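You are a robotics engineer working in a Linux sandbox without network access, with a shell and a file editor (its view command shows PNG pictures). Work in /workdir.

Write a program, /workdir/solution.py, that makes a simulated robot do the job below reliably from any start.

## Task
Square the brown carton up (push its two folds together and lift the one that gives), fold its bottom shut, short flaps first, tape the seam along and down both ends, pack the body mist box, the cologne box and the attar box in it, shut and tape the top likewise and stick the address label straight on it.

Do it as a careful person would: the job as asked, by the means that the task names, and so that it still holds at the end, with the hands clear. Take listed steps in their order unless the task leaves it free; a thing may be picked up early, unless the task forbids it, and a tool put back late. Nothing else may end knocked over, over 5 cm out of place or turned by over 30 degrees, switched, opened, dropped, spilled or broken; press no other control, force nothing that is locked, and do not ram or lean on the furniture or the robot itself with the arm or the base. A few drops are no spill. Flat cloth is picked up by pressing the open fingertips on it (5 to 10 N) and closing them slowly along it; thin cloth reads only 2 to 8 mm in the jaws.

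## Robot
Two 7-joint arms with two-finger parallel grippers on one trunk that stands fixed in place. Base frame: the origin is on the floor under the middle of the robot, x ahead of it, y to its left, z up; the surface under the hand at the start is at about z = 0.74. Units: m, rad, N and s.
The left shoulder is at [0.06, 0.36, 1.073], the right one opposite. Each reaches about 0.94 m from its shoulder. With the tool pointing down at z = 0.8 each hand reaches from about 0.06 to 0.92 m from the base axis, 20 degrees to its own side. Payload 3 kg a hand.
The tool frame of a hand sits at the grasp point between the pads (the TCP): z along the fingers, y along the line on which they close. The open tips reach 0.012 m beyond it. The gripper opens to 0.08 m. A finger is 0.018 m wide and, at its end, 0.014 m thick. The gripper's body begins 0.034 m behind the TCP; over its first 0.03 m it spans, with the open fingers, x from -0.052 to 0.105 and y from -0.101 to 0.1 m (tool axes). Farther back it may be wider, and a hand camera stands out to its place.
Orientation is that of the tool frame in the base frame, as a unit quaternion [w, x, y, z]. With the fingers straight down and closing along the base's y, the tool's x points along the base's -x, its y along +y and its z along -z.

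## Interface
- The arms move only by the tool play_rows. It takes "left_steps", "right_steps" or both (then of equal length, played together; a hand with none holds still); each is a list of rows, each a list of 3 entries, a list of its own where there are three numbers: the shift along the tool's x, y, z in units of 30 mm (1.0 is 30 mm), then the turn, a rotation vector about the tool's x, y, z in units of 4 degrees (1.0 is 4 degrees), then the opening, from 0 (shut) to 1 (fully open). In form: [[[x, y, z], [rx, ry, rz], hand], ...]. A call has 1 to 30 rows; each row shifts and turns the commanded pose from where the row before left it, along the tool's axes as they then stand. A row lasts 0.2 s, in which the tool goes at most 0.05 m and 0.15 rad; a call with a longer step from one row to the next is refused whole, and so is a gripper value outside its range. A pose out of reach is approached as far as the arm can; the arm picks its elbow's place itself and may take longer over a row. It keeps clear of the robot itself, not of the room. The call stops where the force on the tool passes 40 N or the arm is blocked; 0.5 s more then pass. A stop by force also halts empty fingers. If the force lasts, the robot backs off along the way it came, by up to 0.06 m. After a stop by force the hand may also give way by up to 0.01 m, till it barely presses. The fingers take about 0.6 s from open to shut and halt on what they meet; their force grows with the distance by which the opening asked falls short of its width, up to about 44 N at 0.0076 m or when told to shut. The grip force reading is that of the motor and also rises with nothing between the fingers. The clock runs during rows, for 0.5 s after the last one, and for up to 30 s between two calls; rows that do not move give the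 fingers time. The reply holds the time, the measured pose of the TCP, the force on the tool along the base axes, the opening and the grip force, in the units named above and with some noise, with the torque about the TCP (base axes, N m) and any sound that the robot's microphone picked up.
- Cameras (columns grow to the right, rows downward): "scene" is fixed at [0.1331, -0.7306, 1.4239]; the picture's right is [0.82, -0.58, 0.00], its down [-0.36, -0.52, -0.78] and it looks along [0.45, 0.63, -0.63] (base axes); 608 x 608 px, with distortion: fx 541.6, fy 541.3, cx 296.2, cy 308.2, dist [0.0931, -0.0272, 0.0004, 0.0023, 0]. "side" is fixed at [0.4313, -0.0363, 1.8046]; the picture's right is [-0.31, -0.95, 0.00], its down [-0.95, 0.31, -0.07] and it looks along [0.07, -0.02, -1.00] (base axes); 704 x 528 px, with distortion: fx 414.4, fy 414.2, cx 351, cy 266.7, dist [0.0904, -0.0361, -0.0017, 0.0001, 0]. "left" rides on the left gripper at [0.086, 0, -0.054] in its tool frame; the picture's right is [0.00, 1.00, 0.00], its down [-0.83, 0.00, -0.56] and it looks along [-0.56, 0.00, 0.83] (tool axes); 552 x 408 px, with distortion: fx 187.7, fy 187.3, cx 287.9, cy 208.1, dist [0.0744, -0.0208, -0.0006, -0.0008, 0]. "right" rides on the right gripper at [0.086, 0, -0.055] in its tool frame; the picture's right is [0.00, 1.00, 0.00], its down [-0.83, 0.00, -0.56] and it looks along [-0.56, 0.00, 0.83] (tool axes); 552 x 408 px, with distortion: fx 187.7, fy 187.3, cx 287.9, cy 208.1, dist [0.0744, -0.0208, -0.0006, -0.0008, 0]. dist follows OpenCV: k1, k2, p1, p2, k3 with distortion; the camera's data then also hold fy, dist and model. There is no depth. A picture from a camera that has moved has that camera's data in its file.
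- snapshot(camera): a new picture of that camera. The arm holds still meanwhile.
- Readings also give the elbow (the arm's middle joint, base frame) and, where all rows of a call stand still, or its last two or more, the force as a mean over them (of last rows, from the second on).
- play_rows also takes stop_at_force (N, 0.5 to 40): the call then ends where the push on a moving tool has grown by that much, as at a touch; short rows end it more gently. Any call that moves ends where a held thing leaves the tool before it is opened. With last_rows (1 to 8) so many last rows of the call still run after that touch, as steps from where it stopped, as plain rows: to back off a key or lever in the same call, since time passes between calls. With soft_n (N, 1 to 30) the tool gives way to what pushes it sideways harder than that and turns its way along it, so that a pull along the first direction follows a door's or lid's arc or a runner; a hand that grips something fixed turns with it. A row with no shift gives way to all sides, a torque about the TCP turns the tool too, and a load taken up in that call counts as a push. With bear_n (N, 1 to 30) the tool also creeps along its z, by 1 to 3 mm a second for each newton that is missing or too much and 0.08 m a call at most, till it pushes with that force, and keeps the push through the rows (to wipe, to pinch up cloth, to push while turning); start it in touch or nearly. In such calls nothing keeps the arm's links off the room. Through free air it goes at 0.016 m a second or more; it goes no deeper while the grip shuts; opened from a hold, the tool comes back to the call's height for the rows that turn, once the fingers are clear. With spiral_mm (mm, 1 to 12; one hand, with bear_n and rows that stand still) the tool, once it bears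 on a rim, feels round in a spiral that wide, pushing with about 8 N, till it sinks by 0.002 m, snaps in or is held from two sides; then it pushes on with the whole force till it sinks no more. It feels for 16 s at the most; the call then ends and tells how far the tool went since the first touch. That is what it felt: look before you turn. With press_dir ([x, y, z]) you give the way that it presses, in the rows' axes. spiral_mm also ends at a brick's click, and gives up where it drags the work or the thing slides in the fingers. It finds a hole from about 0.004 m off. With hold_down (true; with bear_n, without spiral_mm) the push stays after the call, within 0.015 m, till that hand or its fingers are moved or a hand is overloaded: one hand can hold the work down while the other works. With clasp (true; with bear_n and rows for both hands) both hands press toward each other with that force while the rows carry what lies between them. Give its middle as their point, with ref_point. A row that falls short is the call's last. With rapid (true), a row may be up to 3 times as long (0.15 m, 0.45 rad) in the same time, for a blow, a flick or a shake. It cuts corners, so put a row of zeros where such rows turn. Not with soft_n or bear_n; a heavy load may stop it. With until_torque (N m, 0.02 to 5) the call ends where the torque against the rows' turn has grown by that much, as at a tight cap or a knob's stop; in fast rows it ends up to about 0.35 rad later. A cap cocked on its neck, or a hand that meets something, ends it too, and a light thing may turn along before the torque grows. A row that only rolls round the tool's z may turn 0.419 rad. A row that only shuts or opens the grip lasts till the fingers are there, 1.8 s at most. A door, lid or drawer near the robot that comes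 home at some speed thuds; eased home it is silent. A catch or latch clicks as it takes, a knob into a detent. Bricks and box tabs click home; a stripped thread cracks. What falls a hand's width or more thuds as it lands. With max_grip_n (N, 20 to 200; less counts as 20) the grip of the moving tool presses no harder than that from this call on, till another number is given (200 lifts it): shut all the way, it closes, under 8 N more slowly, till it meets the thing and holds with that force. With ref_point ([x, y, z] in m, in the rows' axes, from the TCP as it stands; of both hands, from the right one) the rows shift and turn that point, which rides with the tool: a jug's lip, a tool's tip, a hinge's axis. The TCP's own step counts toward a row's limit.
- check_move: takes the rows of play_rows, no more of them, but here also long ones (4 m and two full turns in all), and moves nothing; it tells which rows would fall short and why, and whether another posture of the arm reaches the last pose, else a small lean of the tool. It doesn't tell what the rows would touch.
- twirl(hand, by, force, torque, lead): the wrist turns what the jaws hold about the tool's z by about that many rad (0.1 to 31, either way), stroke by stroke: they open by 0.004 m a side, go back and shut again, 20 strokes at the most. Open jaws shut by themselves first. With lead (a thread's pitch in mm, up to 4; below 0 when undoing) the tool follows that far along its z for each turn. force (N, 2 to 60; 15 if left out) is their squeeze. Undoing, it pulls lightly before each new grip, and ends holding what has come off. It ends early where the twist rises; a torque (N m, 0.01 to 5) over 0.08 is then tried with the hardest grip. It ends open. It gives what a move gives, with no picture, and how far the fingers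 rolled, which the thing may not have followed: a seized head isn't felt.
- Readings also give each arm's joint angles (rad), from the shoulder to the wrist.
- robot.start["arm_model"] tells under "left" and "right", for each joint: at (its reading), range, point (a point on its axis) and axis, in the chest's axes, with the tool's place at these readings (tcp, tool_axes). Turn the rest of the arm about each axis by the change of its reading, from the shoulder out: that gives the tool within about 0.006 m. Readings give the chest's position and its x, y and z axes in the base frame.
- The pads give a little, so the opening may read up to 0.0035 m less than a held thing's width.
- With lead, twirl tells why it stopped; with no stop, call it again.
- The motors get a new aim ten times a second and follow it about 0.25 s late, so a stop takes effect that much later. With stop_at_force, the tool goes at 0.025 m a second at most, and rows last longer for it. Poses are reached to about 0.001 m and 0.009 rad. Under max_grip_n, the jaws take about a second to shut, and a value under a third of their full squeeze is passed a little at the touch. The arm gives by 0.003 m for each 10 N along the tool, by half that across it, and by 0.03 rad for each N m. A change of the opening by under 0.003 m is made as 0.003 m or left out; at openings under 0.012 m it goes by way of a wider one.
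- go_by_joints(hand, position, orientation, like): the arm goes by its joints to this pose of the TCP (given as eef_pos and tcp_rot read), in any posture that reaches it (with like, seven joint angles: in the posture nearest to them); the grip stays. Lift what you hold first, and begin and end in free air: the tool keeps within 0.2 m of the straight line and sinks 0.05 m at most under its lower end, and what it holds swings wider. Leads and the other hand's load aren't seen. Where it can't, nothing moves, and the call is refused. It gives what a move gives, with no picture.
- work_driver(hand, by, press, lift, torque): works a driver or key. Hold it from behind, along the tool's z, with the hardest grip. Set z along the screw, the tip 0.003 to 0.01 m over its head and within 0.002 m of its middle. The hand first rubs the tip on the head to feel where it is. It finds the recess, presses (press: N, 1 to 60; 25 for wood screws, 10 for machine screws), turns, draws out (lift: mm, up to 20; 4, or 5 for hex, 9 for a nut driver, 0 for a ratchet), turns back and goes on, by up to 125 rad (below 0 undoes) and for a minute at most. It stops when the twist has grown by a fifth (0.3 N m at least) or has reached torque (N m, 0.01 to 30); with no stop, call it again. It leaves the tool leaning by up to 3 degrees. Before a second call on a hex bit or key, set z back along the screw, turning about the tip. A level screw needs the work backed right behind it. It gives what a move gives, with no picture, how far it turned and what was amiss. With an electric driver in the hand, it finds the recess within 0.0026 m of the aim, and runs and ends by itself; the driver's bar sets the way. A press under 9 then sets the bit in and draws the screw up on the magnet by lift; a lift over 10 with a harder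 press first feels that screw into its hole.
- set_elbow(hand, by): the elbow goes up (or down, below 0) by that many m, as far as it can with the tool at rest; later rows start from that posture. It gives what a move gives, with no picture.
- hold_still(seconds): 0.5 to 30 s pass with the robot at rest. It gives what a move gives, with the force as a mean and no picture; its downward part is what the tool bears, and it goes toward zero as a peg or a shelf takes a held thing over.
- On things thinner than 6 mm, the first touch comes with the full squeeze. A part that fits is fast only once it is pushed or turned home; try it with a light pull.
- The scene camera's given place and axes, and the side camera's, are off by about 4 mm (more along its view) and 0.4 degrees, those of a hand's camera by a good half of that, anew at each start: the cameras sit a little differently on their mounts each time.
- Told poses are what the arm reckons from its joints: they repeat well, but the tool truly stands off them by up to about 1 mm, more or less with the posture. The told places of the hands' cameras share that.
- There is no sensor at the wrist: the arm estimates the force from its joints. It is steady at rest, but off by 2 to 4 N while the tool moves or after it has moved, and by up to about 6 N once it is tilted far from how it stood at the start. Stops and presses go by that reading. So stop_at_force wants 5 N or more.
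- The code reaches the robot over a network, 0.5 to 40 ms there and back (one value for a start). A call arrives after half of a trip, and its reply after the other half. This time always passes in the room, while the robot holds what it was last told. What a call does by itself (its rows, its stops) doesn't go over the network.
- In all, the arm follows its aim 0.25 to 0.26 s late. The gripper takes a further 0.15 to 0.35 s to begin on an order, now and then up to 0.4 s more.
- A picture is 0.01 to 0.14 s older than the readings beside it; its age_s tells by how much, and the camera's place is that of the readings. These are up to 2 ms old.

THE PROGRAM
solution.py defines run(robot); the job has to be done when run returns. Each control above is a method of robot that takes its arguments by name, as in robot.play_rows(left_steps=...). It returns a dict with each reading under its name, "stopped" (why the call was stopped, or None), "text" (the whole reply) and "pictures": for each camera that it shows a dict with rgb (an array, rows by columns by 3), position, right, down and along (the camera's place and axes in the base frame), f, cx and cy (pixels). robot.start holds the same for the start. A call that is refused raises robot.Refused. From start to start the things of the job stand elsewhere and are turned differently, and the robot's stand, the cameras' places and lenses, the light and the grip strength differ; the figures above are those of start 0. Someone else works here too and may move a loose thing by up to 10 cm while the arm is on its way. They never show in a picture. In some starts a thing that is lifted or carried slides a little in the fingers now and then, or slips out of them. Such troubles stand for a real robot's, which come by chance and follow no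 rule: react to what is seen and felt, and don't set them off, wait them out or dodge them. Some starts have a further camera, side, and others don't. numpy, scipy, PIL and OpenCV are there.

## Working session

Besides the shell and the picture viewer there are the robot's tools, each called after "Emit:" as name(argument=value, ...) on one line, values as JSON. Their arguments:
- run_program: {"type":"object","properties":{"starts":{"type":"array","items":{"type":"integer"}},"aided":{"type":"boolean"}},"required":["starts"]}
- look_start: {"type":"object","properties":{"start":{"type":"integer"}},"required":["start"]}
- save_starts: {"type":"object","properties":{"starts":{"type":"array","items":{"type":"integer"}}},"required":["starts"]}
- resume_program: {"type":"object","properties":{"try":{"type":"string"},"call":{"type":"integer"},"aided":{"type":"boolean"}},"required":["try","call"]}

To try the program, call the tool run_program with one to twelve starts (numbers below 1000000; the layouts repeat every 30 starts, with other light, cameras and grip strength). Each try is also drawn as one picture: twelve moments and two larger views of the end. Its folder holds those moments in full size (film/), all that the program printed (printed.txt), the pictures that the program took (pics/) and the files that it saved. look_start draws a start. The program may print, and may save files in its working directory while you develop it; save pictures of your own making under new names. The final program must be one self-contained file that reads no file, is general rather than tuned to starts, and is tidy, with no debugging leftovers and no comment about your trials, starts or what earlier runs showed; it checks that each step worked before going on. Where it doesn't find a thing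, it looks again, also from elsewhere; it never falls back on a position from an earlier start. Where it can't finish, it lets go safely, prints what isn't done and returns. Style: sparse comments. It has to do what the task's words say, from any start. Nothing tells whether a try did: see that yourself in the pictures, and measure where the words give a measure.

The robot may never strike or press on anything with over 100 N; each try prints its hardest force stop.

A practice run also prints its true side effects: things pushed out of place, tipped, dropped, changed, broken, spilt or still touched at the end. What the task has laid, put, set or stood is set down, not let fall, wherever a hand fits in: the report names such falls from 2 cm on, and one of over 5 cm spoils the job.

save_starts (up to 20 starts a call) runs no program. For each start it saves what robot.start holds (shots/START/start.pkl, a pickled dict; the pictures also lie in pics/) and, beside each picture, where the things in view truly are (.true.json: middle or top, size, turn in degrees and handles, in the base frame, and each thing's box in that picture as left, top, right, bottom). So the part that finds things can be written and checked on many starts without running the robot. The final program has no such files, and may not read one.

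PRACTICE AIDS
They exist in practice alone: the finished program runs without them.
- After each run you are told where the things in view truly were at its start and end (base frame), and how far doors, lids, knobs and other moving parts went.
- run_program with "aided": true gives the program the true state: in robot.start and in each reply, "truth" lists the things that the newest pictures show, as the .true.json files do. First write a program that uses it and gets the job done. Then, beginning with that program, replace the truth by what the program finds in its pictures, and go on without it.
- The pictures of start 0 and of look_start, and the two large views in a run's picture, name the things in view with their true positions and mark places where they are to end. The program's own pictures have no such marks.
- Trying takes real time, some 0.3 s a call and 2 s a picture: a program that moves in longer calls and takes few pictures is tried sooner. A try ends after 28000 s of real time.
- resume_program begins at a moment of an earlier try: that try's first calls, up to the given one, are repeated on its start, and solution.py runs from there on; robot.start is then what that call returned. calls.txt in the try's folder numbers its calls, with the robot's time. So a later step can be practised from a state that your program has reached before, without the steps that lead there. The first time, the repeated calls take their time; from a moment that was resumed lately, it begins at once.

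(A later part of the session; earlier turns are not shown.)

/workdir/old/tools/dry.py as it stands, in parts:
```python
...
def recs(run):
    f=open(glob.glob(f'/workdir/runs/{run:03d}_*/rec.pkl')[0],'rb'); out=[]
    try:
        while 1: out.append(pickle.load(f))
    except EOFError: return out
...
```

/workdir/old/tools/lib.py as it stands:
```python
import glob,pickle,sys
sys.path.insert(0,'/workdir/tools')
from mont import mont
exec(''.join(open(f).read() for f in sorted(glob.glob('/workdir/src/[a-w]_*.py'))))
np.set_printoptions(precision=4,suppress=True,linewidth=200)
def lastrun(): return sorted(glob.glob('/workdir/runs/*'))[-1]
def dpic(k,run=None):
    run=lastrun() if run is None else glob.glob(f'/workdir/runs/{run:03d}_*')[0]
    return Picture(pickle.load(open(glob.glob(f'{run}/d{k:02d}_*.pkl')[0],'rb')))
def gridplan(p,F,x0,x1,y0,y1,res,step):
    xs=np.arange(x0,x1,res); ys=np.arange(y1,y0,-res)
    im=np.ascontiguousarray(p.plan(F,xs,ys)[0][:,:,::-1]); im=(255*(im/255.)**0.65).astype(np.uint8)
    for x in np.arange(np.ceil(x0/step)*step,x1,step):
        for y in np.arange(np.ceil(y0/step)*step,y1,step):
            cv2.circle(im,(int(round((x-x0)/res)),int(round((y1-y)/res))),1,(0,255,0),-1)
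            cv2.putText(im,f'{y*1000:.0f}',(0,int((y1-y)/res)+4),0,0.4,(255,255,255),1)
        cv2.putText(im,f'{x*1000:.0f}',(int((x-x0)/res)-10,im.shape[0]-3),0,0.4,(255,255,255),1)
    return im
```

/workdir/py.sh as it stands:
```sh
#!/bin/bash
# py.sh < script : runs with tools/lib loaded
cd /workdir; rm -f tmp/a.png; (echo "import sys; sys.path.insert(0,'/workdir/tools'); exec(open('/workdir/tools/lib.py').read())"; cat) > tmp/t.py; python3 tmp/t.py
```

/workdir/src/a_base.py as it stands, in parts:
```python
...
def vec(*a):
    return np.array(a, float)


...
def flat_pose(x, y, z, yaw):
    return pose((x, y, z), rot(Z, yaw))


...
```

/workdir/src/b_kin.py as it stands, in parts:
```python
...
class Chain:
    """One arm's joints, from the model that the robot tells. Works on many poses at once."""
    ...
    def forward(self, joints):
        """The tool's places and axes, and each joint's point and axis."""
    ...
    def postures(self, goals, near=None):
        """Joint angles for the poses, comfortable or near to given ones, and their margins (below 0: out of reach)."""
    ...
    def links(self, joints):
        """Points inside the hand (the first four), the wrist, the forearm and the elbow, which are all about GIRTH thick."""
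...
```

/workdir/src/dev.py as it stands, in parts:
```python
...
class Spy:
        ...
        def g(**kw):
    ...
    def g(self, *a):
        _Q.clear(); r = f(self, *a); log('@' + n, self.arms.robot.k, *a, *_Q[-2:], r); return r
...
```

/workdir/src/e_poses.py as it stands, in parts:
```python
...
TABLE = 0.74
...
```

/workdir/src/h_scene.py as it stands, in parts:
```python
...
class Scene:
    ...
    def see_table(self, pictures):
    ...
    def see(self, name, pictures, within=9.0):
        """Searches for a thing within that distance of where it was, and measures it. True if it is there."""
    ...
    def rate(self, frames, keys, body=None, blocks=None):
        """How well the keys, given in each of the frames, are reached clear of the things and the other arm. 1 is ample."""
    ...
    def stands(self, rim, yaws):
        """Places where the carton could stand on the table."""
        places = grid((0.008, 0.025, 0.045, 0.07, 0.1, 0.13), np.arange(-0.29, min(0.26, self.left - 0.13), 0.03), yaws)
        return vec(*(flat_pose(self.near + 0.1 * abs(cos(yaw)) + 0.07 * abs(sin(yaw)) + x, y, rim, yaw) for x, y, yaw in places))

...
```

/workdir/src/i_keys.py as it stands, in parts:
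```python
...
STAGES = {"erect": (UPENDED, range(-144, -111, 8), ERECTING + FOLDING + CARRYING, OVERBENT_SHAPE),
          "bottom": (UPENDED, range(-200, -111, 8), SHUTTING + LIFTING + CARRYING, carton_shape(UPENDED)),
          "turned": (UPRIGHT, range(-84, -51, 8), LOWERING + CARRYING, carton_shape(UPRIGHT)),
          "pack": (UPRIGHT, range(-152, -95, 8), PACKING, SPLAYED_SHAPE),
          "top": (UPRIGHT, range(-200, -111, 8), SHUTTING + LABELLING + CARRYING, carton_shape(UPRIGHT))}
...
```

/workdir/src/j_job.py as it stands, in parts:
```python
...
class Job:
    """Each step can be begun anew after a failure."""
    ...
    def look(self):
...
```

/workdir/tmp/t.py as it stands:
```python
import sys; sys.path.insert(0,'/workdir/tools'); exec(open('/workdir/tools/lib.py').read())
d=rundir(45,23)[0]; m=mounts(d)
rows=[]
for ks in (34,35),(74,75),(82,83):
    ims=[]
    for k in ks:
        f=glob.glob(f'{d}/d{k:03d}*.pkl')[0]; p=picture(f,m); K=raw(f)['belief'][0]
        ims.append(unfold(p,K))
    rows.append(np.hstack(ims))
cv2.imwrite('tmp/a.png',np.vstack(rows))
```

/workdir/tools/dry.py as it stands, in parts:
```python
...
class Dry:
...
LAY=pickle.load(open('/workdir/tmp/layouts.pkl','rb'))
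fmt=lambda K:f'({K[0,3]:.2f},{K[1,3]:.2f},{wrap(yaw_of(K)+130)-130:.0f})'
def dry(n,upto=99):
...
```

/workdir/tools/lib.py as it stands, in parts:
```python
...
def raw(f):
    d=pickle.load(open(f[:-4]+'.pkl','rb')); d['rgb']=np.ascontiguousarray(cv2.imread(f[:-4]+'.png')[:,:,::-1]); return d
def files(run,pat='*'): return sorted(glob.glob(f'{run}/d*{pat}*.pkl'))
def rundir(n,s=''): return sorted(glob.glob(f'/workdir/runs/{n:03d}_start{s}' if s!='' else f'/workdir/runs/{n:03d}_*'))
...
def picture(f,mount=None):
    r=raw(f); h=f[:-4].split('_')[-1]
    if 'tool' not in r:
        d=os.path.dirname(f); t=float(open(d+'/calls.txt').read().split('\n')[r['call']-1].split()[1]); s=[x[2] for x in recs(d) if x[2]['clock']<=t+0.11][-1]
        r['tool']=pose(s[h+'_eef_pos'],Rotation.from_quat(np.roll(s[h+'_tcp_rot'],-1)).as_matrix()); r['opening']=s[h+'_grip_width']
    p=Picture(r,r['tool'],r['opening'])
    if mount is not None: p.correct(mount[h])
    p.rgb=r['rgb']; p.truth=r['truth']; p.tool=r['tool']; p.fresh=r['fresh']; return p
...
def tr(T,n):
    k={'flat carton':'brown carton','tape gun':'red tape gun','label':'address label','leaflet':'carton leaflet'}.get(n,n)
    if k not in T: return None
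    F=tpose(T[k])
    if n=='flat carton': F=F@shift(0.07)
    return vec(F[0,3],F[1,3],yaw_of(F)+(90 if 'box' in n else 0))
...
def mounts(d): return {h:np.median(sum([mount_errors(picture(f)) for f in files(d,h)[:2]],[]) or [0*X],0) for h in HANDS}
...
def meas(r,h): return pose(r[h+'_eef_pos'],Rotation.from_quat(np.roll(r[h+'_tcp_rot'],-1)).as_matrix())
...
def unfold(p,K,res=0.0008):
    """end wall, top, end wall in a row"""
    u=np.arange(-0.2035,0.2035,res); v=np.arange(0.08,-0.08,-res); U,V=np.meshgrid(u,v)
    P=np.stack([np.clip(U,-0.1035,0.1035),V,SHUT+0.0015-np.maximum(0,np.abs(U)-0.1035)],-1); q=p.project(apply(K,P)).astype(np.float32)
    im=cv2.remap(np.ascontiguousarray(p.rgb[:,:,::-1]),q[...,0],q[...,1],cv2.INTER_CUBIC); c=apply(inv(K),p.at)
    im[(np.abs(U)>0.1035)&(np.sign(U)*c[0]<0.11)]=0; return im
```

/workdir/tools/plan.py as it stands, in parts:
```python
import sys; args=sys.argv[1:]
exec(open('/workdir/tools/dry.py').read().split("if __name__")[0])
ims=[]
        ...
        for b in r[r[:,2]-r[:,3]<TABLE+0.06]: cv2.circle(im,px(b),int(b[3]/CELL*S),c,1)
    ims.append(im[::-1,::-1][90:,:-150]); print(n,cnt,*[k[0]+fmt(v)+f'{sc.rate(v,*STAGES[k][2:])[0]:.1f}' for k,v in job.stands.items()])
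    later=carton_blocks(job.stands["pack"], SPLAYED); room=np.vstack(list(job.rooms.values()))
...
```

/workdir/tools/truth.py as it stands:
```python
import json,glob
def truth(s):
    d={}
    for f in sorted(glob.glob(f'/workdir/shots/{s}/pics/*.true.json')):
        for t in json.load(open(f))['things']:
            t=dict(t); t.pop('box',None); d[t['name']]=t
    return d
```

View /workdir/tmp/a.png

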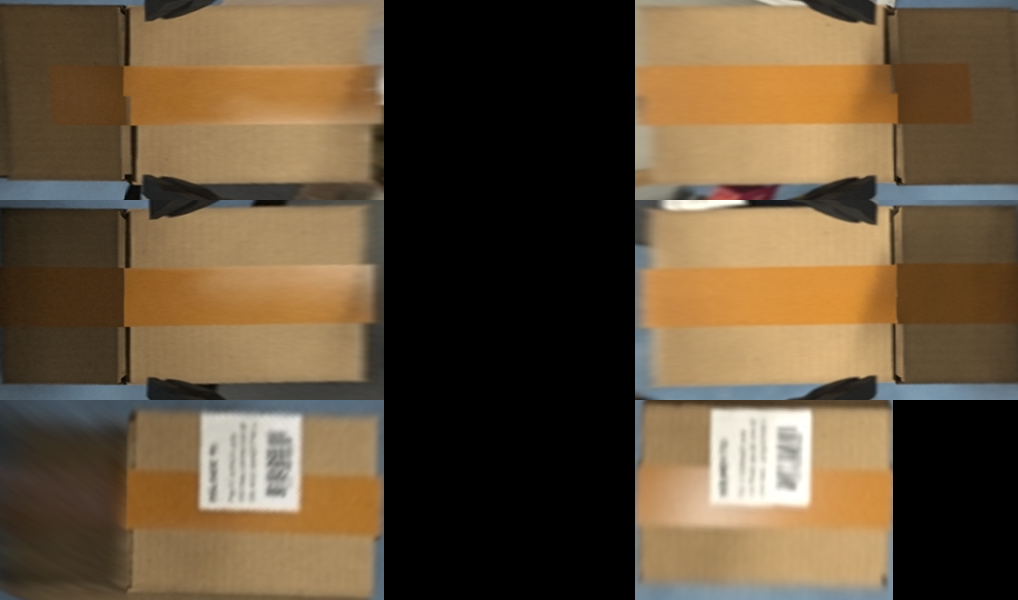

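```bash
cd /workdir && cat tools/roll.py; python3 tools/roll.py 045_start23 430 440; python3 tools/roll.py 045_start23 457 469; python3 tools/roll.py 045_start23 183 192;  ./py.sh <<'E'
d=rundir(45,23)[0]; m=mounts(d)
ims=[]
for k in 34,74,35,75:
    f=glob.glob(f'{d}/d{k:03d}*.pkl')[0]; p=picture(f,m); K=raw(f)['belief'][0]
    u=unfold(p,K,0.0004); u=u[90:310,:300] if k%2==0 else u[90:310,-300:]
    w=np.float32(u); ref=w[:,20:230] if k%2==0 else w[:,70:280]
    ims.append(np.uint8(np.clip((w-ref.mean((0,1)))*5+128,0,255)))
cv2.imwrite('tmp/a.png',np.hstack(ims))
E
```

```text
exec(open('/workdir/tools/lib.py').read())
import re
d=glob.glob('/workdir/runs/'+sys.argv[1]+'*')[0] if len(sys.argv)>1 else lastrun(); lo,hi=(map(int,sys.argv[2:4]) if len(sys.argv)>2 else (0,9999))
log=open(d+'/log.txt').read().split('\n'); Ks={}; tail={}
for l in log:
    if l.startswith('@carton') and 'NOT' not in l: K=eval(re.search(r'\(.*?\)',l)[0])
    m=re.match(r'!?#(\d+) ',l)
    if m and 'K' in dir(): Ks[int(m[1])]=K; tail[int(m[1])]=re.sub(r'gun=\S+|heard: |\|','',re.split(r' w0\.\d+',l)[-1]).strip()[:70]
top=UPENDED
for r,aim,kw in track(d):
    if 'touch' in r['where']: top=UPENDED if meas(r,R)[2,3]>0.975 else UPRIGHT
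    if lo<=r['call']<=hi and 'tape' in r['where']+'tape'*('roll' in r['where']) and not re.match('hover|take|put',r['where']):
        if 'right_steps' not in kw: print(r['call'],'L',np.round(r['left_wrist_force']).astype(int).tolist(),tail[r['call']]); continue
        m=meas(r,R); rol=inv(GUN_GRIP)@pose(ROLLER); k=Ks[r['call']]
        if 'touch' in r['where']: top=UPENDED if (m@rol)[2,3]>0.83 else UPRIGHT
        K=flat_pose(*k[:2],top+SHUT,k[2]); a,b=[(inv(K)@t@rol)[[0,2],3]*1000 for t in (aim[R],m)]
        print(r['call'],r['where'][:4],b.round().astype(int).tolist(),'lag',(a-b).round(1).tolist(),'F',(np.array(r['right_wrist_force'])@K[:3,:3]).round().astype(int).tolist(),round(r['right_grip_width']*1e4),tail[r['call']])
430 touc [-122, -55] lag [2.3, 3.5] F [0, 1, -4] 221 
431 touc [-119, -56] lag [1.8, 3.6] F [0, 2, -4] 221 
432 touc [-118, -56] lag [3.2, 3.7] F [-2, 3, -3] 221 rip
433 touc [-119, -56] lag [4.6, 4.3] F [-4, 2, -4] 221 
434 roll [-117, -54] lag [5.7, 5.3] F [-5, 2, -4] 221 
435 roll [-117, -54] lag [6.5, 5.5] F [-5, 3, -3] 221 
436 roll [-116, -40] lag [6.2, 4.9] F [-4, 4, -6] 221 snap, rip
437 roll [-116, -40] lag [7.3, 5.5] F [-4, 4, -5] 221 
438 roll [-115, -24] lag [6.8, 5.6] F [-4, 2, -4] 224 rip
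439 roll [-114, -8] lag [7.0, 6.4] F [-4, 2, -7] 224 rip
440 hop. [-92, 18] lag [2.4, 2.9] F [-2, 2, -5] 221 
457 hop. [127, -10] lag [1.7, 0.6] F [1, 2, -3] 221 
458 roll [119, -7] lag [0.1, 1.5] F [5, 3, -5] 221 rip
459 roll [119, -8] lag [-1.2, 2.2] F [6, 2, -5] 221 
460 roll [119, -8] lag [-1.8, 2.2] F [6, 2, -5] 221 
461 roll [118, -30] lag [-1.4, 2.9] F [3, 3, -3] 221 rip
462 roll [117, -30] lag [-2.0, 3.3] F [5, 3, -3] 221 
463 roll [117, -30] lag [-2.5, 3.3] F [5, 3, -3] 221 
464 roll [117, -52] lag [-2.4, 3.1] F [5, 4, -4] 221 rip, snap, rip
465 roll [117, -53] lag [-2.7, 3.9] F [6, 4, -5] 221 
466 roll [116, -52] lag [-2.2, 2.9] F [5, 3, -4] 221 
467 roll [116, -52] lag [-2.7, 3.1] F [5, 3, -4] 221 
468 roll [115, -53] lag [-2.3, 3.2] F [5, 1, -3] 221 
469 roll [116, -53] lag [-3.6, 2.8] F [9, 3, -4] 221 snap
183 touc [-119, -55] lag [1.4, 1.0] F [-1, 1, -5] 221 
184 touc [-118, -55] lag [1.5, 0.9] F [-2, 2, -5] 221 
185 roll [-118, -53] lag [3.7, 2.7] F [-4, 3, -5] 221 
186 roll [-118, -53] lag [5.1, 2.9] F [-5, 3, -5] 221 
187 roll [-117, -40] lag [4.4, 3.1] F [-3, 0, -4] 221 rip
188 roll [-117, -40] lag [5.5, 3.2] F [-5, 0, -4] 221 
189 roll [-115, -24] lag [4.6, 3.2] F [-3, 3, -5] 221 rip
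190 roll [-115, -23] lag [4.9, 2.8] F [-4, 3, -5] 224 
191 roll [-114, -7] lag [4.3, 3.1] F [-3, 5, -7] 224 rip
192 hop. [-93, 18] lag [0.4, 1.0] F [1, 3, -6] 221 
```

View /workdir/tmp/a.png

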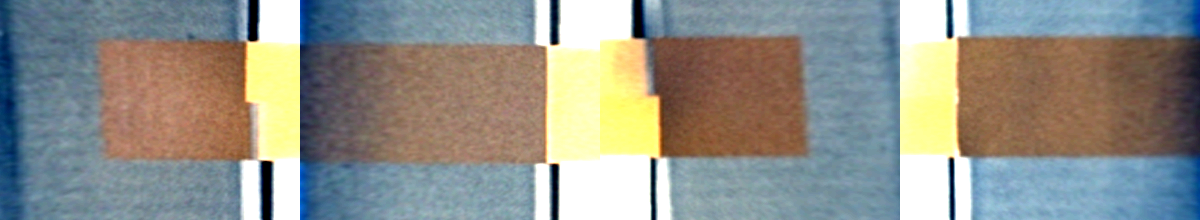

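```bash
cd /workdir && cat tools/layouts.py tools/dry.py; cat src/b_kin.py
```

```text
# builds tmp/layouts.pkl from runs' pictures
exec(open('/workdir/tools/lib.py').read())
import truth
out=pickle.load(open('/workdir/tmp/layouts.pkl','rb')) if os.path.exists('/workdir/tmp/layouts.pkl') else {}
for d in sorted(glob.glob('/workdir/runs/*')):
    n=int(d.split('/')[-1][:3]); s=int(d.split('start')[1].split('_')[0])%30
    if n<34 or s in out: continue
    fs=[f for f in files(d) if 'survey' in f][:4]
    if len(fs)<4: continue
    T=truth.truth(s); T.update(raw(files(d)[-1] if n<=36 else fs[-1])['truth'])
    names=['flat carton','tape gun','label','leaflet',*BOXES]
    if any(tr(T,k) is None for k in names): print(s,'missing',[k for k in names if tr(T,k) is None]); continue
    m=mounts(d); sc=Scene(None); sc.see_table([picture(f,m) for f in fs])
    out[s]=dict(places={k:flat_pose(*tr(T,k)[:2],TABLE,tr(T,k)[2]) for k in names},near=sc.near,left=sc.left,bare=getattr(sc,"top",None) if getattr(sc,"top",None) is not None else sc.bare)
    out[s]['places']['feeder']=out[s]['places']['label']
    print(s,round(sc.near,3),round(sc.left,3),end=' | ')
pickle.dump(out,open('/workdir/tmp/layouts.pkl','wb')); print(sorted(out))
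# kinematic dry run of the whole job: python3 tools/dry.py [-v] layouts...
import re,sys; sys.path.insert(0,'/workdir/tools'); exec(open('/workdir/tools/lib.py').read())
def _grid(xs,ys,zs): return np.array(np.meshgrid(xs,ys,zs)).reshape(3,-1).T
def _sph(p,r): p=np.atleast_2d(p); return np.column_stack([p,np.full(len(p),r)])
_HAND={'body':np.vstack([_sph(_grid([-.01,.01],np.linspace(-.09,.09,19),[-.044]),.01),_sph(_grid([-.004,.004],np.linspace(-.081,.081,11),[-.06,-.075,-.09]),.02)]),
 'rear':_sph(_grid([-.03,-.046],[-.016,0,.016],[-.051,-.063,-.076]),.006),
 'cam':np.vstack([_sph((.096,0,-.068),.02)]),
 'neck':np.vstack([_sph(np.linspace((0,0,-.14),(0,0,-.215),5),.047),_sph([(-.042,.042,-.128),(-.042,-.042,-.128)],.026)])}
_GUN=np.vstack([_sph(np.linspace((-.14,-.0175,.029),(-.03,-.0175,.029),8),.015),
  _sph(np.array([(.0365+.045*math.cos(t),.0075+.045*math.sin(t),z) for t in np.linspace(0,6.28,20) for z in (.01,.029,.048)]),.01),
  _sph(np.array([(x,-.0505,z) for x in (.1363,.12,.1,.08,.06,.04,0.02) for z in (.01,.029,.048)]),.01),_sph([(.13,-.026,z) for z in (.002,.029,.056)],.002)])
def fwd(c,q):
    turns=Rotation.from_rotvec(c.axes*(q-c.at)[:,None]).as_matrix(); r,p=np.eye(3),np.zeros(3); P,D=np.empty((7,3)),np.empty((7,3))
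    for i in range(7):
        P[i],D[i]=r@c.points[i]+p,r@c.axes[i]; r=r@turns[i]; p=P[i]-r@c.points[i]
    return pose(p,r)@c.tool,P,D
def follow(c,goal,q,steps=40):
    q=np.array(q,float)
    for k in range(steps):
        t,P,D=fwd(c,q); e=np.append(goal[:3,3]-t[:3,3],t[:3,:3]@turn_between(t,goal))
        if np.linalg.norm(e)<3e-4: return q
        J=np.vstack([np.cross(D,t[:3,3]-P).T,D.T]); st=J.T@np.linalg.solve(J@J.T+1e-5*np.eye(6),e)
        stuck=((q<=c.low)&(st<0))|((q>=c.high)&(st>0))
        if stuck.any(): J=J*~stuck; st=J.T@np.linalg.solve(J@J.T+1e-5*np.eye(6),e)
        q=np.clip(q+st/max(1,np.abs(st).max()/0.3),c.low,c.high)
class Dry:
    class Refused(Exception): pass
    def __init__(s,n):
        st=pickle.load(open(f'/workdir/shots/{n}/start.pkl','rb')); s.st=st
        s.ch={h:Chain(st['arm_model'][h],vec(*st['chest position'])) for h in (L,R)}
        s.q={h:np.array(st[h+'_joint angles']) for h in (L,R)}; s.w={h:st[h+'_grip_width'] for h in (L,R)}
        s.T={h:pose(st[h+'_eef_pos'],Rotation.from_quat(np.roll(st[h+'_tcp_rot'],-1)).as_matrix()) for h in (L,R)}
        s.n=0; s.clock=0; s.worst={}; s.job=None; s.pics=0; s.jumps=0
        s.start=dict(st); s.start.update(s.reply())
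    def tag(s):
        f=sys._getframe(); out=[]
        while f:
            o=f.f_locals.get('self')
            if isinstance(o,(Job,Roller,Scene)) and f.f_code.co_name not in('attempt',): out.append(f.f_code.co_name+(':'+str(f.f_lineno-J0) if isinstance(o,Job) and not any(':' in x for x in out) else ''))
            f=f.f_back
        return f'{s.step}.'+'<'.join(out[:2])
    def boxes(s):
        sc=s.job.scene; out={'pole':[(shift(-0.168,0,1.3),vec(.03,.03,.6))],'table':[(shift(sc.near+.8,0,.64),vec(.8,1,.1))]}
        for n,p in sc.places.items():
            if n in BULK and not(n=='tape gun' and R in s.job.loads): out[n.split()[0]]=[(p@m,h) for m,h in BULK[n]]
        if sc.carton is not None and s.step!=4:
            K=sc.carton; b=[]
            for o,a in zip(SIDES,sc.flaps):
                F=K@pose(on_flap(o,0,0),axes(Z,o)); w=0.17-abs(o@INNER)
                b+=[(F@shift(0.002,0,-0.085),vec(.002,w,.085))]
                if not s.flaps_move: b+=[(F@turn(Y,-a)@shift(0.002,0,0.035),vec(.002,w,.035))]
            out['K']=b
        return out
    def parts(s,h):
        t,p,ax=fwd(s.ch[h],s.q[h]); T=s.T[h]; mv=lambda S,T=T: np.column_stack([apply(T,S[:,:3]),S[:,3]])
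        out={k:mv(v) for k,v in _HAND.items()}; y=s.w[h]/2+.007
        out['finger']=mv(_sph(_grid([-.002,.002],[-y,y],[.005,-.005,-.015,-.025]),.007))
        e=p[4]+ax[4]*np.dot(p[3]-p[4],ax[4])
        out['wrist']=np.vstack([_sph([p[5],p[5]+.06*ax[5],p[5]-.06*ax[5]],.055)])
        out['fore']=np.vstack([_sph(np.linspace(e,p[5],8),.06),_sph([p[3]+.05*ax[3],p[3]-.05*ax[3]],.065)])
        out['base']=np.vstack([_sph(np.linspace(p[1],p[2],6),.065),_sph([p[1]+.06*ax[1],p[1]-.06*ax[1]],.065),_sph(np.linspace(p[1],p[1]-.33*Z,7),.07)])
        if h==R and R in s.job.loads: out['GUN']=mv(_GUN,T@inv(GUN_GRIP))
        return out
    def check(s,w,moving,boxes):
        P={h:s.parts(h) for h in (L,R)}
        def note(k,d):
            if d<w.get(k,9): w[k]=d
        for h in moving:
            m=np.minimum(s.q[h]-s.ch[h].low,s.ch[h].high-s.q[h]); note(f'{h[0]}.q{m.argmin()+1}',m.min()/5)
            names=np.concatenate([[k]*len(S) for k,S in P[h].items() if k!='base']); A=np.vstack([S for k,S in P[h].items() if k!='base'])
            for b,bl in boxes.items():
                for F,half in bl:
                    q=np.abs(apply(inv(F),A[:,:3]))-half; d=np.linalg.norm(np.maximum(q,0),axis=1)+np.minimum(q.max(1),0)-A[:,3]
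                    if b in s.touch: d[names=='finger']=1
                    if b in s.touch and b in('table','K'): d[names=='GUN']=1
                    note(f'{h[0]}.{names[d.argmin()]}-{b}',d.min()+0.004)
            o=P[L if h==R else R]; n2=np.concatenate([[k]*len(S) for k,S in o.items()]); B=np.vstack(list(o.values()))
            d=cdist(A[:,:3],B[:,:3])-A[:,3:]-B[:,3]; i,j=np.unravel_index(d.argmin(),d.shape); note(f'{h[0]}.{names[i]}~{n2[j]}',d[i,j])
            B=P[h]['base']; d=(cdist(A[:,:3],B[:,:3])-A[:,3:]-B[:,3]).min(1); d[names=='fore']=1; note(f'{h[0]}.{names[d.argmin()]}-own',d.min())
    def reply(s,stopped=None):
        r={'clock':round(s.clock,1),'stopped':stopped,'text':'','pictures':{}}
        for h in (L,R):
            r.update({h+'_eef_pos':s.T[h][:3,3].round(5).tolist(),h+'_tcp_rot':np.roll(Rotation.from_matrix(s.T[h][:3,:3]).as_quat(),1).tolist(),h+'_wrist_force':[0,0,0],h+'_grip_width':s.w[h],h+'_joint angles':s.q[h].tolist()})
        return r
    def play_rows(s,**kw):
        hs=[h for h in (L,R) if h+'_steps' in kw]; w={}; n=len(kw[hs[0]+'_steps']); acc=0; tag=s.tag()
        s.flaps_move=any(k in tag for k in('fold_','splay:','hold'))and 'measure' not in tag
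        s.touch={'table','K','flat'} if not any(k in tag for k in('measure','hover','survey')) else set()
        if 'take' in tag or 'put' in tag: s.touch|={'tape','body','cologne','attar'}
        if 'stick' in tag: s.touch|={'feeder'}
        boxes=s.boxes()
        if tag.split('.')[1].startswith('settle'): boxes.pop('K')
        for i in range(n):
            for h in hs:
                r=kw[h+'_steps'][i]; T=s.T[h]@pose(np.array(r[0])*0.03,Rotation.from_rotvec(np.radians(np.array(r[1])*4)).as_matrix()); s.w[h]=r[2]*0.08
                g=gap(T,s.T[h]); acc+=g[0]+g[1]*0.2
                if g[0]>0.05 or g[1]>0.15: w['TOOLONG']=-1
                q=follow(s.ch[h],T,s.q[h]); s.T[h]=T
                if q is None: w[h[0]+'.REACH']=-1
                else: s.q[h]=q
            if os.environ.get('TR') and re.search(os.environ['TR'],tag) and (i%int(os.environ.get('EV',4))==0 or i==n-1): print(tag,i,*[f'{h[0]} {s.T[h][:3,3].round(2)} {s.q[h].round(2)}'+(f' easy {s.ch[h].postures(s.T[h])[0][0].round(1)}' if os.environ.get('EZ') else '') for h in hs if h[0] in os.environ.get('H','lr')])
            if acc>0.02 or i==n-1: s.check(w,hs,boxes); acc=0
        s.clock+=0.2*n+0.5; s.n+=1
        for k,d in w.items():
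            if d<0.008: s.worst.setdefault(tag,{})[k]=min(d,s.worst.get(tag,{}).get(k,9))
        return s.reply()
    def go_by_joints(s,hand,position,orientation,like):
        q=follow(s.ch[hand],s.T[hand],like)
        if q is None: raise s.Refused()
        d=gap(fwd(s.ch[hand],(q+s.q[hand])/2)[0],s.T[hand])[0]
        if d>0.025: s.worst.setdefault(s.tag(),{})[hand[0]+'.JUMP']=-d
        s.q[hand]=q; s.n+=1; s.jumps+=1; s.clock+=1.7; return s.reply()
    def hold_still(s,seconds): s.clock+=seconds; s.n+=1; return s.reply()
from scipy.spatial.distance import cdist
J0=sum(len(open(f).read().split('\n'))-1 for f in sorted(glob.glob('/workdir/src/[a-i]_*.py')))
exec(open('/workdir/tools/stubs.py').read())
LAY=pickle.load(open('/workdir/tmp/layouts.pkl','rb'))
fmt=lambda K:f'({K[0,3]:.2f},{K[1,3]:.2f},{wrap(yaw_of(K)+130)-130:.0f})'
def dry(n,upto=99):
    global LAYOUT
    LAYOUT=LAY[n]; d=Dry(n); job=Job(d); d.job=job; t=time.time(); out=[]
    for d.step,(name,step) in enumerate(job.steps()[:upto]):
        try: step()
        except Failed as e: out.append(f'  FAILED {name} {e}'); break
    out.insert(0,f'== {n} near {job.scene.near:.2f} t={d.clock:.0f} calls={d.n} pics={d.pics} jumps={d.jumps} cpu={time.time()-t:.0f} '+' '.join(k[0]+fmt(v)+f'{job.scene.rate(v,*STAGES[k][2:])[0]:.1f}' for k,v in job.stands.items()))
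    for tag,w in d.worst.items(): out.append('  '+tag+' '+' '.join(f'{k}={v*5:.2f}' if '.q' in k else k if v==-1 else f'{k}={v*1000:.0f}' for k,v in sorted(w.items(),key=lambda e:e[1])[:3]))
    return '\n'.join(out)
if __name__=='__main__':
    import multiprocessing as mp
    a=[int(x) for x in sys.argv[1:]] or sorted(LAY); up=int(os.environ.get('UPTO',99))
    with mp.Pool(2) as p:
        for r in p.starmap(dry,[(n,up) for n in a],1): print(r)


# ---------------------------------------------------------------- reach and clearance

EASY = vec(0.2, 0.0, 0.2, 2.2, 0.0, 1.2, -0.8)
EASE = vec(0.5, 0.5, 0.5, 0.25, 0.15, 0.25, 0)
GIRTH = 0.115


class Chain:
    """One arm's joints, from the model that the robot tells. Works on many poses at once."""

    def __init__(self, model, chest):
        self.at = np.array(model["at"])
        self.low, self.high = np.array(model["range"]).T
        self.points = np.array(model["point"]) + chest
        self.axes = np.array([unit(a) for a in model["axis"]])
        self.tool = pose(np.add(model["tcp"], chest), Rotation.from_matrix(np.array(model["tool_axes"]).T).as_matrix())

    def forward(self, joints):
        """The tool's places and axes, and each joint's point and axis."""
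        r, p = np.tile(np.eye(3), (len(joints), 1, 1)), np.zeros((len(joints), 3))
        points, directions = [], []
        for point, axis, angles in zip(self.points, self.axes, (joints - self.at).T):
            points.append(r @ point + p)
            directions.append(r @ axis)
            r = r @ Rotation.from_rotvec(np.outer(angles, axis)).as_matrix()
            p = points[-1] - r @ point
        return r @ self.tool[:3, 3] + p, r @ self.tool[:3, :3], np.stack(points, 1), np.stack(directions, 1)

    def postures(self, goals, near=None):
        """Joint angles for the poses, comfortable or near to given ones, and their margins (below 0: out of reach)."""
        goals = np.reshape(goals, (-1, 4, 4))
        q = np.tile(EASY, (len(goals), 1)) if near is None else np.array(near)
        for k in range(24):
            p, r, points, directions = self.forward(q)
            error = np.hstack([goals[:, :3, 3] - p, np.cross(r[:, :, 2], goals[:, :3, 2])])
            columns = np.concatenate([np.cross(directions, p[:, None] - points), directions], 2)
            free = (EASY - q) * EASE * (k < 18 and near is None)
            wanted = error - np.einsum("nji,nj->ni", columns, free)
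            weights = np.linalg.solve(columns.transpose(0, 2, 1) @ columns + 1e-3 * np.eye(6), wanted[..., None])
            step = (columns @ weights)[..., 0] + free
            q += step / np.maximum(1, np.abs(step).max(1, keepdims=True) / 0.4)
            q[:, :6] = np.clip(q, self.low, self.high)[:, :6]
        p, r, _, directions = self.forward(q)
        sine = (np.cross(r[:, :, 0], goals[:, :3, 0]) * directions[:, 6]).sum(1)
        twist = np.arctan2(sine, (r[:, :, 0] * goals[:, :3, 0]).sum(1))
        q[:, 6] = EASY[6] + wrap(q[:, 6] + twist - EASY[6], 2 * math.pi)
        bent = np.minimum(q[:, 3] - 0.8, q[:, 5] + 0.15)
        margin = np.minimum((np.minimum(q - self.low, self.high - q) * (1, 1, 1, 1.3, 1, 1, 1)).min(1), bent)
        return q, margin - 10 * np.linalg.norm(error, axis=1)

    def uncramped(self, poses):
        """The poses, moved away from the shoulder where the elbow could not bend enough for them."""
        poses = np.array(poses)
        for _ in range(6):
            cramped = np.flatnonzero(self.postures(poses)[0][:, 3] > self.high[3] - 0.01)
            if not len(cramped):
                break
            for k in cramped:
                poses[k, :2, 3] += 0.01 * unit((apply(poses[k], -0.21 * Z) - self.points[1])[:2])
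        return poses

    def links(self, joints):
        """Points inside the hand (the first four), the wrist, the forearm and the elbow, which are all about GIRTH thick."""
        p, r, points, directions = self.forward(joints)
        wrist, along = points[:, 5], directions[:, 4]
        forearm = along * ((points[:, 3] - wrist) * along).sum(1, keepdims=True)
        return np.stack([p + r @ (0, y, z) for y, z in ((-0.04, -0.1), (0.04, -0.1), (0, -0.15), (0, -0.21))] + [
            wrist + directions[:, 5] * d for d in (-0.055, 0.055)] + [wrist + forearm * f for f in (0.2, 0.4, 0.6, 0.8, 1)] + [
            points[:, 3] + directions[:, 3] * d for d in (-0.055, 0.055)], 1)


def grid(*ticks):
    return np.array(list(itertools.product(*ticks)), float)


def balls(points, radius):
    return np.column_stack([points, np.full(len(points), radius)])


def moved(frames, shape):
    return np.vstack([np.column_stack([apply(t, shape[:, :3]), shape[:, 3]]) for t in np.reshape(frames, (-1, 4, 4))])


def hand_shape(opening):
    finger = opening / 2 + 0.007
    return np.vstack([
        balls(grid([0], [-finger, finger], [0.004, -0.012, -0.028]), 0.01),
        balls(grid([-0.011, 0.011], np.linspace(-0.091, 0.091, 11), [-0.044]), 0.01),
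        balls(grid([0], np.linspace(-0.075, 0.075, 5), [-0.075]), 0.028),
        balls([(-0.034, 0, -0.064), (0.097, 0, -0.067)], 0.024),
        balls(grid([0], [0], [-0.14, -0.21]), 0.065)])


def clearance(shape, blocks):
    """The least distance between balls and blocks, each given as its middle's pose and its half size."""
    least = 1.0
    for frame, half in blocks:
        q = np.abs(apply(inv(frame), shape[:, :3])) - half
        least = min(least, (np.linalg.norm(np.maximum(q, 0), axis=1) + np.minimum(q.max(1), 0) - shape[:, 3]).min())
    return least
```

```bash
cd /workdir && python3 tools/layouts.py; ls shots | tr '\n' ' '; cat > tools/stands.py <<'E'
# stands chosen per layout + best scores
import sys; src=open('/workdir/tools/dry.py').read().split("if __name__")[0]; exec(src)
def one(n):
    global LAYOUT
    LAYOUT=LAY[n]; d=Dry(n); job=Job(d); d.job=job; d.step=0; t=time.time(); job.look(); sc=job.scene
    return f'{n:2d} near {sc.near:.2f} lab{fmt(sc.places["label"])} '+' '.join(k[0]+fmt(v)+f'{sc.rate(v,*STAGES[k][2:])[0]:.1f}' for k,v in job.stands.items())
import multiprocessing as mp
for r in mp.Pool(2).map(one,[int(x) for x in sys.argv[1:]] or sorted(LAY),1): print(r.replace('0.','.'))
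E
OMP_NUM_THREADS=1 python3 tools/stands.py
```

```text
26 missing ['tape gun', 'leaflet']
20 missing ['tape gun']
20 missing ['leaflet']
21 missing ['leaflet']
22 0.225 0.485 | 23 0.225 0.435 | 24 missing ['leaflet']
25 missing ['leaflet']
27 0.27 0.435 | 28 missing ['leaflet']
29 missing ['leaflet']
20 missing ['leaflet']
21 missing ['leaflet']
24 missing ['leaflet']
28 missing ['leaflet']
[0, 1, 2, 3, 4, 5, 6, 7, 8, 9, 10, 11, 12, 13, 14, 15, 16, 17, 18, 19, 22, 23, 27]
0 1 10 11 12 13 14 15 16 17 18 19 2 20 21 22 23 24 25 26 27 28 29 3 30 31 32 33 34 35 36 37 38 39 4 5 6 7 8 9  0 near .27 lab(.64,-.09,-77) b(.46,.01,-152).8 e(.46,.01,-144)1.0 t(.48,.07,-168)1.0 p(.49,.07,-144)1.0 t(.48,.07,-84)1.0
 1 near .27 lab(.62,.01,-113) b(.44,.01,-144).7 e(.43,.01,-128)1.0 t(.43,.10,-160).8 p(.52,.13,-136)1.0 t(.48,.13,-84)1.0
 2 near .23 lab(.59,-.01,-90) b(.38,-.26,-120).8 e(.43,-.02,-112)1.0 t(.44,.10,-168).8 p(.48,.10,-144).9 t(.44,.07,-84)1.0
 3 near .22 lab(.59,-.01,-90) b(.38,-.23,-120).7 e(.42,-.02,-112)1.0 t(.44,.10,-160).9 p(.47,.10,-144).9 t(.43,.04,-84)1.0
 4 near .27 lab(.61,.03,-112) b(.39,-.26,-120).8 e(.48,-.29,-120).9 t(.43,-.29,-128).8 p(.52,.16,-136).9 t(.49,.19,-76)1.0
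 5 near .23 lab(.56,.06,-76) b(.36,-.17,-120).5 e(.38,.07,-120)1.0 t(.43,.22,-176).7 p(.48,.19,-144).6 t(.42,.04,-76)1.0
 6 near .32 lab(.69,-.11,-90) b(.49,-.08,-152).8 e(.49,-.05,-144)1.0 t(.52,.04,-176)1.0 p(.54,.04,-144)1.0 t(.53,.04,-84)1.0
 7 near .23 lab(.60,-.04,-88) b(.38,-.29,-120).8 e(.46,-.05,-112)1.0 t(.38,-.29,-120).5 p(.48,.07,-144)1.0 t(.44,.07,-84)1.0
 8 near .33 lab(.69,.04,-90) b(.47,-.02,-152).8 e(.47,-.02,-136)1.0 t(.45,.07,-160).9 p(.47,.07,-144)1.0 t(.48,.07,-84)1.0
 9 near .37 lab(.79,-.08,-78) b(.51,-.08,-160).7 e(.52,-.08,-144)1.0 t(.52,.04,-176)1.0 p(.52,.01,-152)1.0 t(.52,.01,-84)1.0
10 near .22 lab(.64,-.06,-102) b(.44,-.02,-144).6 e(.44,.01,-144)1.0 t(.47,.04,-160).8 p(.47,.07,-144)1.0 t(.44,.07,-76)1.0
11 near .28 lab(.64,.04,-90) b(.47,-.02,-152).7 e(.50,-.08,-144)1.0 t(.44,.10,-160).9 p(.53,.13,-136)1.0 t(.49,.13,-84)1.0
12 near .22 lab(.56,-.08,-84) b(.44,.04,-152).6 e(.44,.04,-144)1.0 t(.44,.10,-160).9 p(.47,.07,-144)1.0 t(.43,.07,-84)1.0
13 near .27 lab(.62,-.05,-107) b(.44,.01,-144).7 e(.44,.01,-144)1.0 t(.48,.07,-168)1.0 p(.49,.07,-144)1.0 t(.48,.07,-84)1.0
14 near .22 lab(.62,.12,-64) b(.44,-.02,-144).6 e(.44,.01,-144)1.0 t(.42,.25,-176).6 p(.47,.25,-152).5 t(.46,.10,-60)1.0
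15 near .22 lab(.60,-.00,-88) b(.41,.04,-144).6 e(.41,.04,-144)1.0 t(.44,.10,-160).9 p(.47,.10,-144).9 t(.44,.07,-76)1.0
16 near .33 lab(.65,-.13,-113) b(.47,-.02,-152).8 e(.47,-.02,-144)1.0 t(.48,.07,-168)1.0 p(.49,.07,-144)1.0 t(.51,.07,-84)1.0
17 near .23 lab(.57,-.13,-72) b(.45,.04,-152).7 e(.45,.04,-144)1.0 t(.47,.07,-168).9 p(.48,.07,-144)1.0 t(.44,.07,-84)1.0
18 near .22 lab(.59,.00,-86) b(.41,.04,-144).6 e(.41,.04,-136)1.0 t(.44,.10,-160).9 p(.47,.10,-144).9 t(.44,.07,-76)1.0
19 near .22 lab(.55,.03,-105) b(.38,-.23,-120).7 e(.40,.04,-120)1.0 t(.45,.19,-176).8 p(.47,.16,-144).6 t(.38,.01,-76)1.0
22 near .23 lab(.64,.03,-81) b(.48,-.05,-152).7 e(.44,.01,-128)1.0 t(.44,.07,-160).8 p(.48,.10,-144).9 t(.44,.07,-84)1.0
23 near .23 lab(.63,.03,-61) b(.48,-.05,-152).7 e(.46,-.02,-112)1.0 t(.44,.10,-160).7 p(.48,.10,-144).9 t(.44,.07,-84)1.0
27 near .27 lab(.63,.03,-118) b(.49,-.08,-152).8 e(.44,-.05,-112)1.0 t(.47,.13,-176).8 p(.52,.13,-136)1.0 t(.48,.13,-84)1.0
```

```bash
cd /workdir && python3 - <<'E'
s=open('tools/layouts.py').read()
s=s.replace("    if any(tr(T,k) is None for k in names): print(s,'missing',[k for k in names if tr(T,k) is None]); continue\n","")
s=s.replace("sc.see_table([picture(f,m) for f in fs])","ps=[picture(f,m) for f in files(d,'survey')]; sc.see_table(ps[:4])\n    if not all(tr(T,k) is not None or sc.see(k,ps) for k in names): print(s,'missing'); continue")
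s=s.replace("k:flat_pose(*tr(T,k)[:2],TABLE,tr(T,k)[2]) for","k:sc.places[k] if k in sc.places else flat_pose(*tr(T,k)[:2],TABLE,tr(T,k)[2]) for")
open('tools/layouts.py','w').write(s)
E
python3 tools/layouts.py; UPTO=4 OMP_NUM_THREADS=1 python3 tools/dry.py 7 23; ./py.sh <<'E'
d=rundir(45,7)[0]; st=pickle.load(open('shots/7/start.pkl','rb')); ch={h:Chain(st['arm_model'][h],vec(*st['chest position'])) for h in HANDS}
for n,kw,r in recs(d):
    if r['call'] in (130,131,135):
        l=[ch[h].links(np.array([r[h+'_joint angles']]))[0] for h in HANDS]; D=np.linalg.norm(l[0][:,None]-l[1],axis=2); D[:4,:4]=1
        print(r['call'],D.min().round(3),np.unravel_index(D.argmin(),D.shape),r['left_eef_pos'],r['left_joint angles'],r['right_joint angles'],[ch[h].postures(meas(r,h))[0].round(2) for h in HANDS])
E
```

```text
26 missing
20 0.275 0.385 | 21 0.325 0.435 | 24 0.22 0.385 | 25 0.27 0.435 | 28 0.375 0.385 | 29 0.325 0.39 | [0, 1, 2, 3, 4, 5, 6, 7, 8, 9, 10, 11, 12, 13, 14, 15, 16, 17, 18, 19, 20, 21, 22, 23, 24, 25, 27, 28, 29]
== 7 near 0.23 t=340 calls=169 pics=24 jumps=12 cpu=19 b(0.38,-0.29,-120)0.8 e(0.46,-0.05,-112)1.0 t(0.38,-0.29,-120)0.5 p(0.48,0.07,-144)1.0 t(0.44,0.07,-84)1.0
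  1.carry:260<put l.JUMP=-30
  3.fold_long:411<shut r.rear~neck=4
  3.fold_long:412<shut l.rear~rear=7
  3.shut:392 l.body-K=2
== 23 near 0.23 t=324 calls=165 pics=24 jumps=8 cpu=18 b(0.48,-0.05,-152)0.7 e(0.46,-0.02,-112)1.0 t(0.44,0.10,-160)0.7 p(0.48,0.10,-144)0.9 t(0.44,0.07,-84)1.0
  3.fold_long:411<shut r.rear~neck=4
  3.fold_long:412<shut l.rear~rear=7
  3.shut:392 l.body-K=2
130 0.162 (np.int64(3), np.int64(6)) [0.3466, -0.2712, 0.913] [0.99, 0.62, 0.187, 1.604, -0.134, 0.93, 0.696] [0.162, 0.005, -0.201, 2.367, 0.353, 1.531, -2.808] [array([[ 0.78,  0.66,  0.44,  1.6 , -0.32,  0.95,  0.8 ]]), array([[-0.02,  0.  , -0.02,  2.37,  0.35,  1.53, -2.81]])]
131 0.133 (np.int64(3), np.int64(7)) [0.3327, -0.2627, 0.9979] [0.981, 0.473, 0.211, 1.613, -0.106, 1.065, 0.696] [0.164, 0.007, -0.199, 2.377, 0.358, 1.522, -2.81] [array([[ 0.76,  0.51,  0.49,  1.61, -0.26,  1.08,  0.78]]), array([[-0.02,  0.01, -0.02,  2.38,  0.36,  1.52, -2.81]])]
135 0.174 (np.int64(3), np.int64(5)) [0.3324, -0.263, 1.0547] [1.789, 0.553, -0.808, 1.517, 0.415, 1.244, 0.396] [-1.857, 0.312, 1.857, 2.278, 0.162, 1.642, -2.539] [array([[ 0.75,  0.47,  0.5 ,  1.53, -0.23,  1.2 ,  0.77]]), array([[-0.02, -0.08, -0.04,  2.26,  0.34,  1.71, -2.76]])]
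```

```bash
cd /workdir && ./py.sh <<'E'
import re
def links2(c,q,s):
    p, r, points, directions = c.forward(q)
    wrist, along = points[:, 5], directions[:, 4]
    forearm = along * ((points[:, 3] - wrist) * along).sum(1, keepdims=True)
    return np.stack([p + r @ (0, y, z) for y, z in ((-0.04, -0.1), (0.04, -0.1), (0, -0.15), (0, -0.21))] + [
            wrist + forearm * f + s*directions[:, 5] * d for f,d in ((0,0),(0,0.07),(0.2,0.06),(0.4,0.035),(0.6,0),(0.8,0),(1,0))] + [
            points[:, 3] + directions[:, 3] * d for d in (-0.055, 0.055)], 1)
good=[]
for d in sorted(glob.glob('runs/*')):
    if not os.path.exists(d+'/rec.pkl'): continue
    s=int(re.search(r'start(\d+)',d)[1]); st=pickle.load(open(f'shots/{s}/start.pkl','rb')); ch={h:Chain(st['arm_model'][h],vec(*st['chest position'])) for h in HANDS}
    try: rs=[x[2] for x in recs(d) if 'left_joint angles' in x[2]]
    except Exception: continue
    if not rs: continue
    q={h:np.array([r[h+'_joint angles'] for r in rs]) for h in HANDS}; res=[]
    for f in (lambda c,q:c.links(q),lambda c,q:links2(c,q,1),lambda c,q:links2(c,q,-1)):
        l=[f(ch[h],q[h]) for h in HANDS]; D=np.linalg.norm(l[0][:,:,None]-l[1][:,None],axis=3); D[:,:4,:4]=1; res.append(D)
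    for i,r in enumerate(rs):
        row=[(round(D[i].min()*1000),*map(int,np.unravel_index(D[i].argmin(),D[i].shape))) for D in res]
        if 'other arm' in r['text']: print(d[5:],i,re.findall(r'row \d+: the arm would meet the other arm; short by ([\d.]+)',r['text'])[-1:],row)
        else: good.append((d[5:],i,row))
for k in range(3): print(k,[(g[0][:3],g[2][k]) for g in sorted(good,key=lambda g:g[2][k][0])[:40:4]])
E
```

```text
021_start12 3 [] [(259, 0, 5), (257, 0, 4), (257, 0, 4)]
045_start7 103 ['0.013'] [(133, 3, 7), (117, 3, 7), (155, 3, 7)]
045_start7 106 ['0.004'] [(174, 3, 5), (137, 3, 6), (203, 2, 4)]
0 [('019', (122, 2, 5)), ('045', (133, 3, 7)), ('040', (139, 4, 3)), ('043', (140, 4, 3)), ('044', (141, 3, 5)), ('043', (143, 4, 3)), ('045', (143, 4, 12)), ('044', (144, 3, 5)), ('045', (144, 3, 5)), ('043', (145, 3, 5))]
1 [('019', (112, 2, 5)), ('033', (121, 3, 5)), ('044', (130, 3, 5)), ('045', (130, 3, 5)), ('045', (130, 3, 5)), ('044', (131, 3, 5)), ('043', (132, 3, 5)), ('044', (132, 3, 5)), ('044', (133, 3, 5)), ('045', (134, 3, 5))]
2 [('040', (126, 5, 3)), ('043', (127, 5, 3)), ('043', (128, 5, 3)), ('043', (131, 5, 3)), ('019', (153, 0, 4)), ('041', (156, 5, 3)), ('045', (156, 3, 7)), ('041', (157, 5, 3)), ('043', (159, 5, 3)), ('025', (164, 3, 12))]
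```

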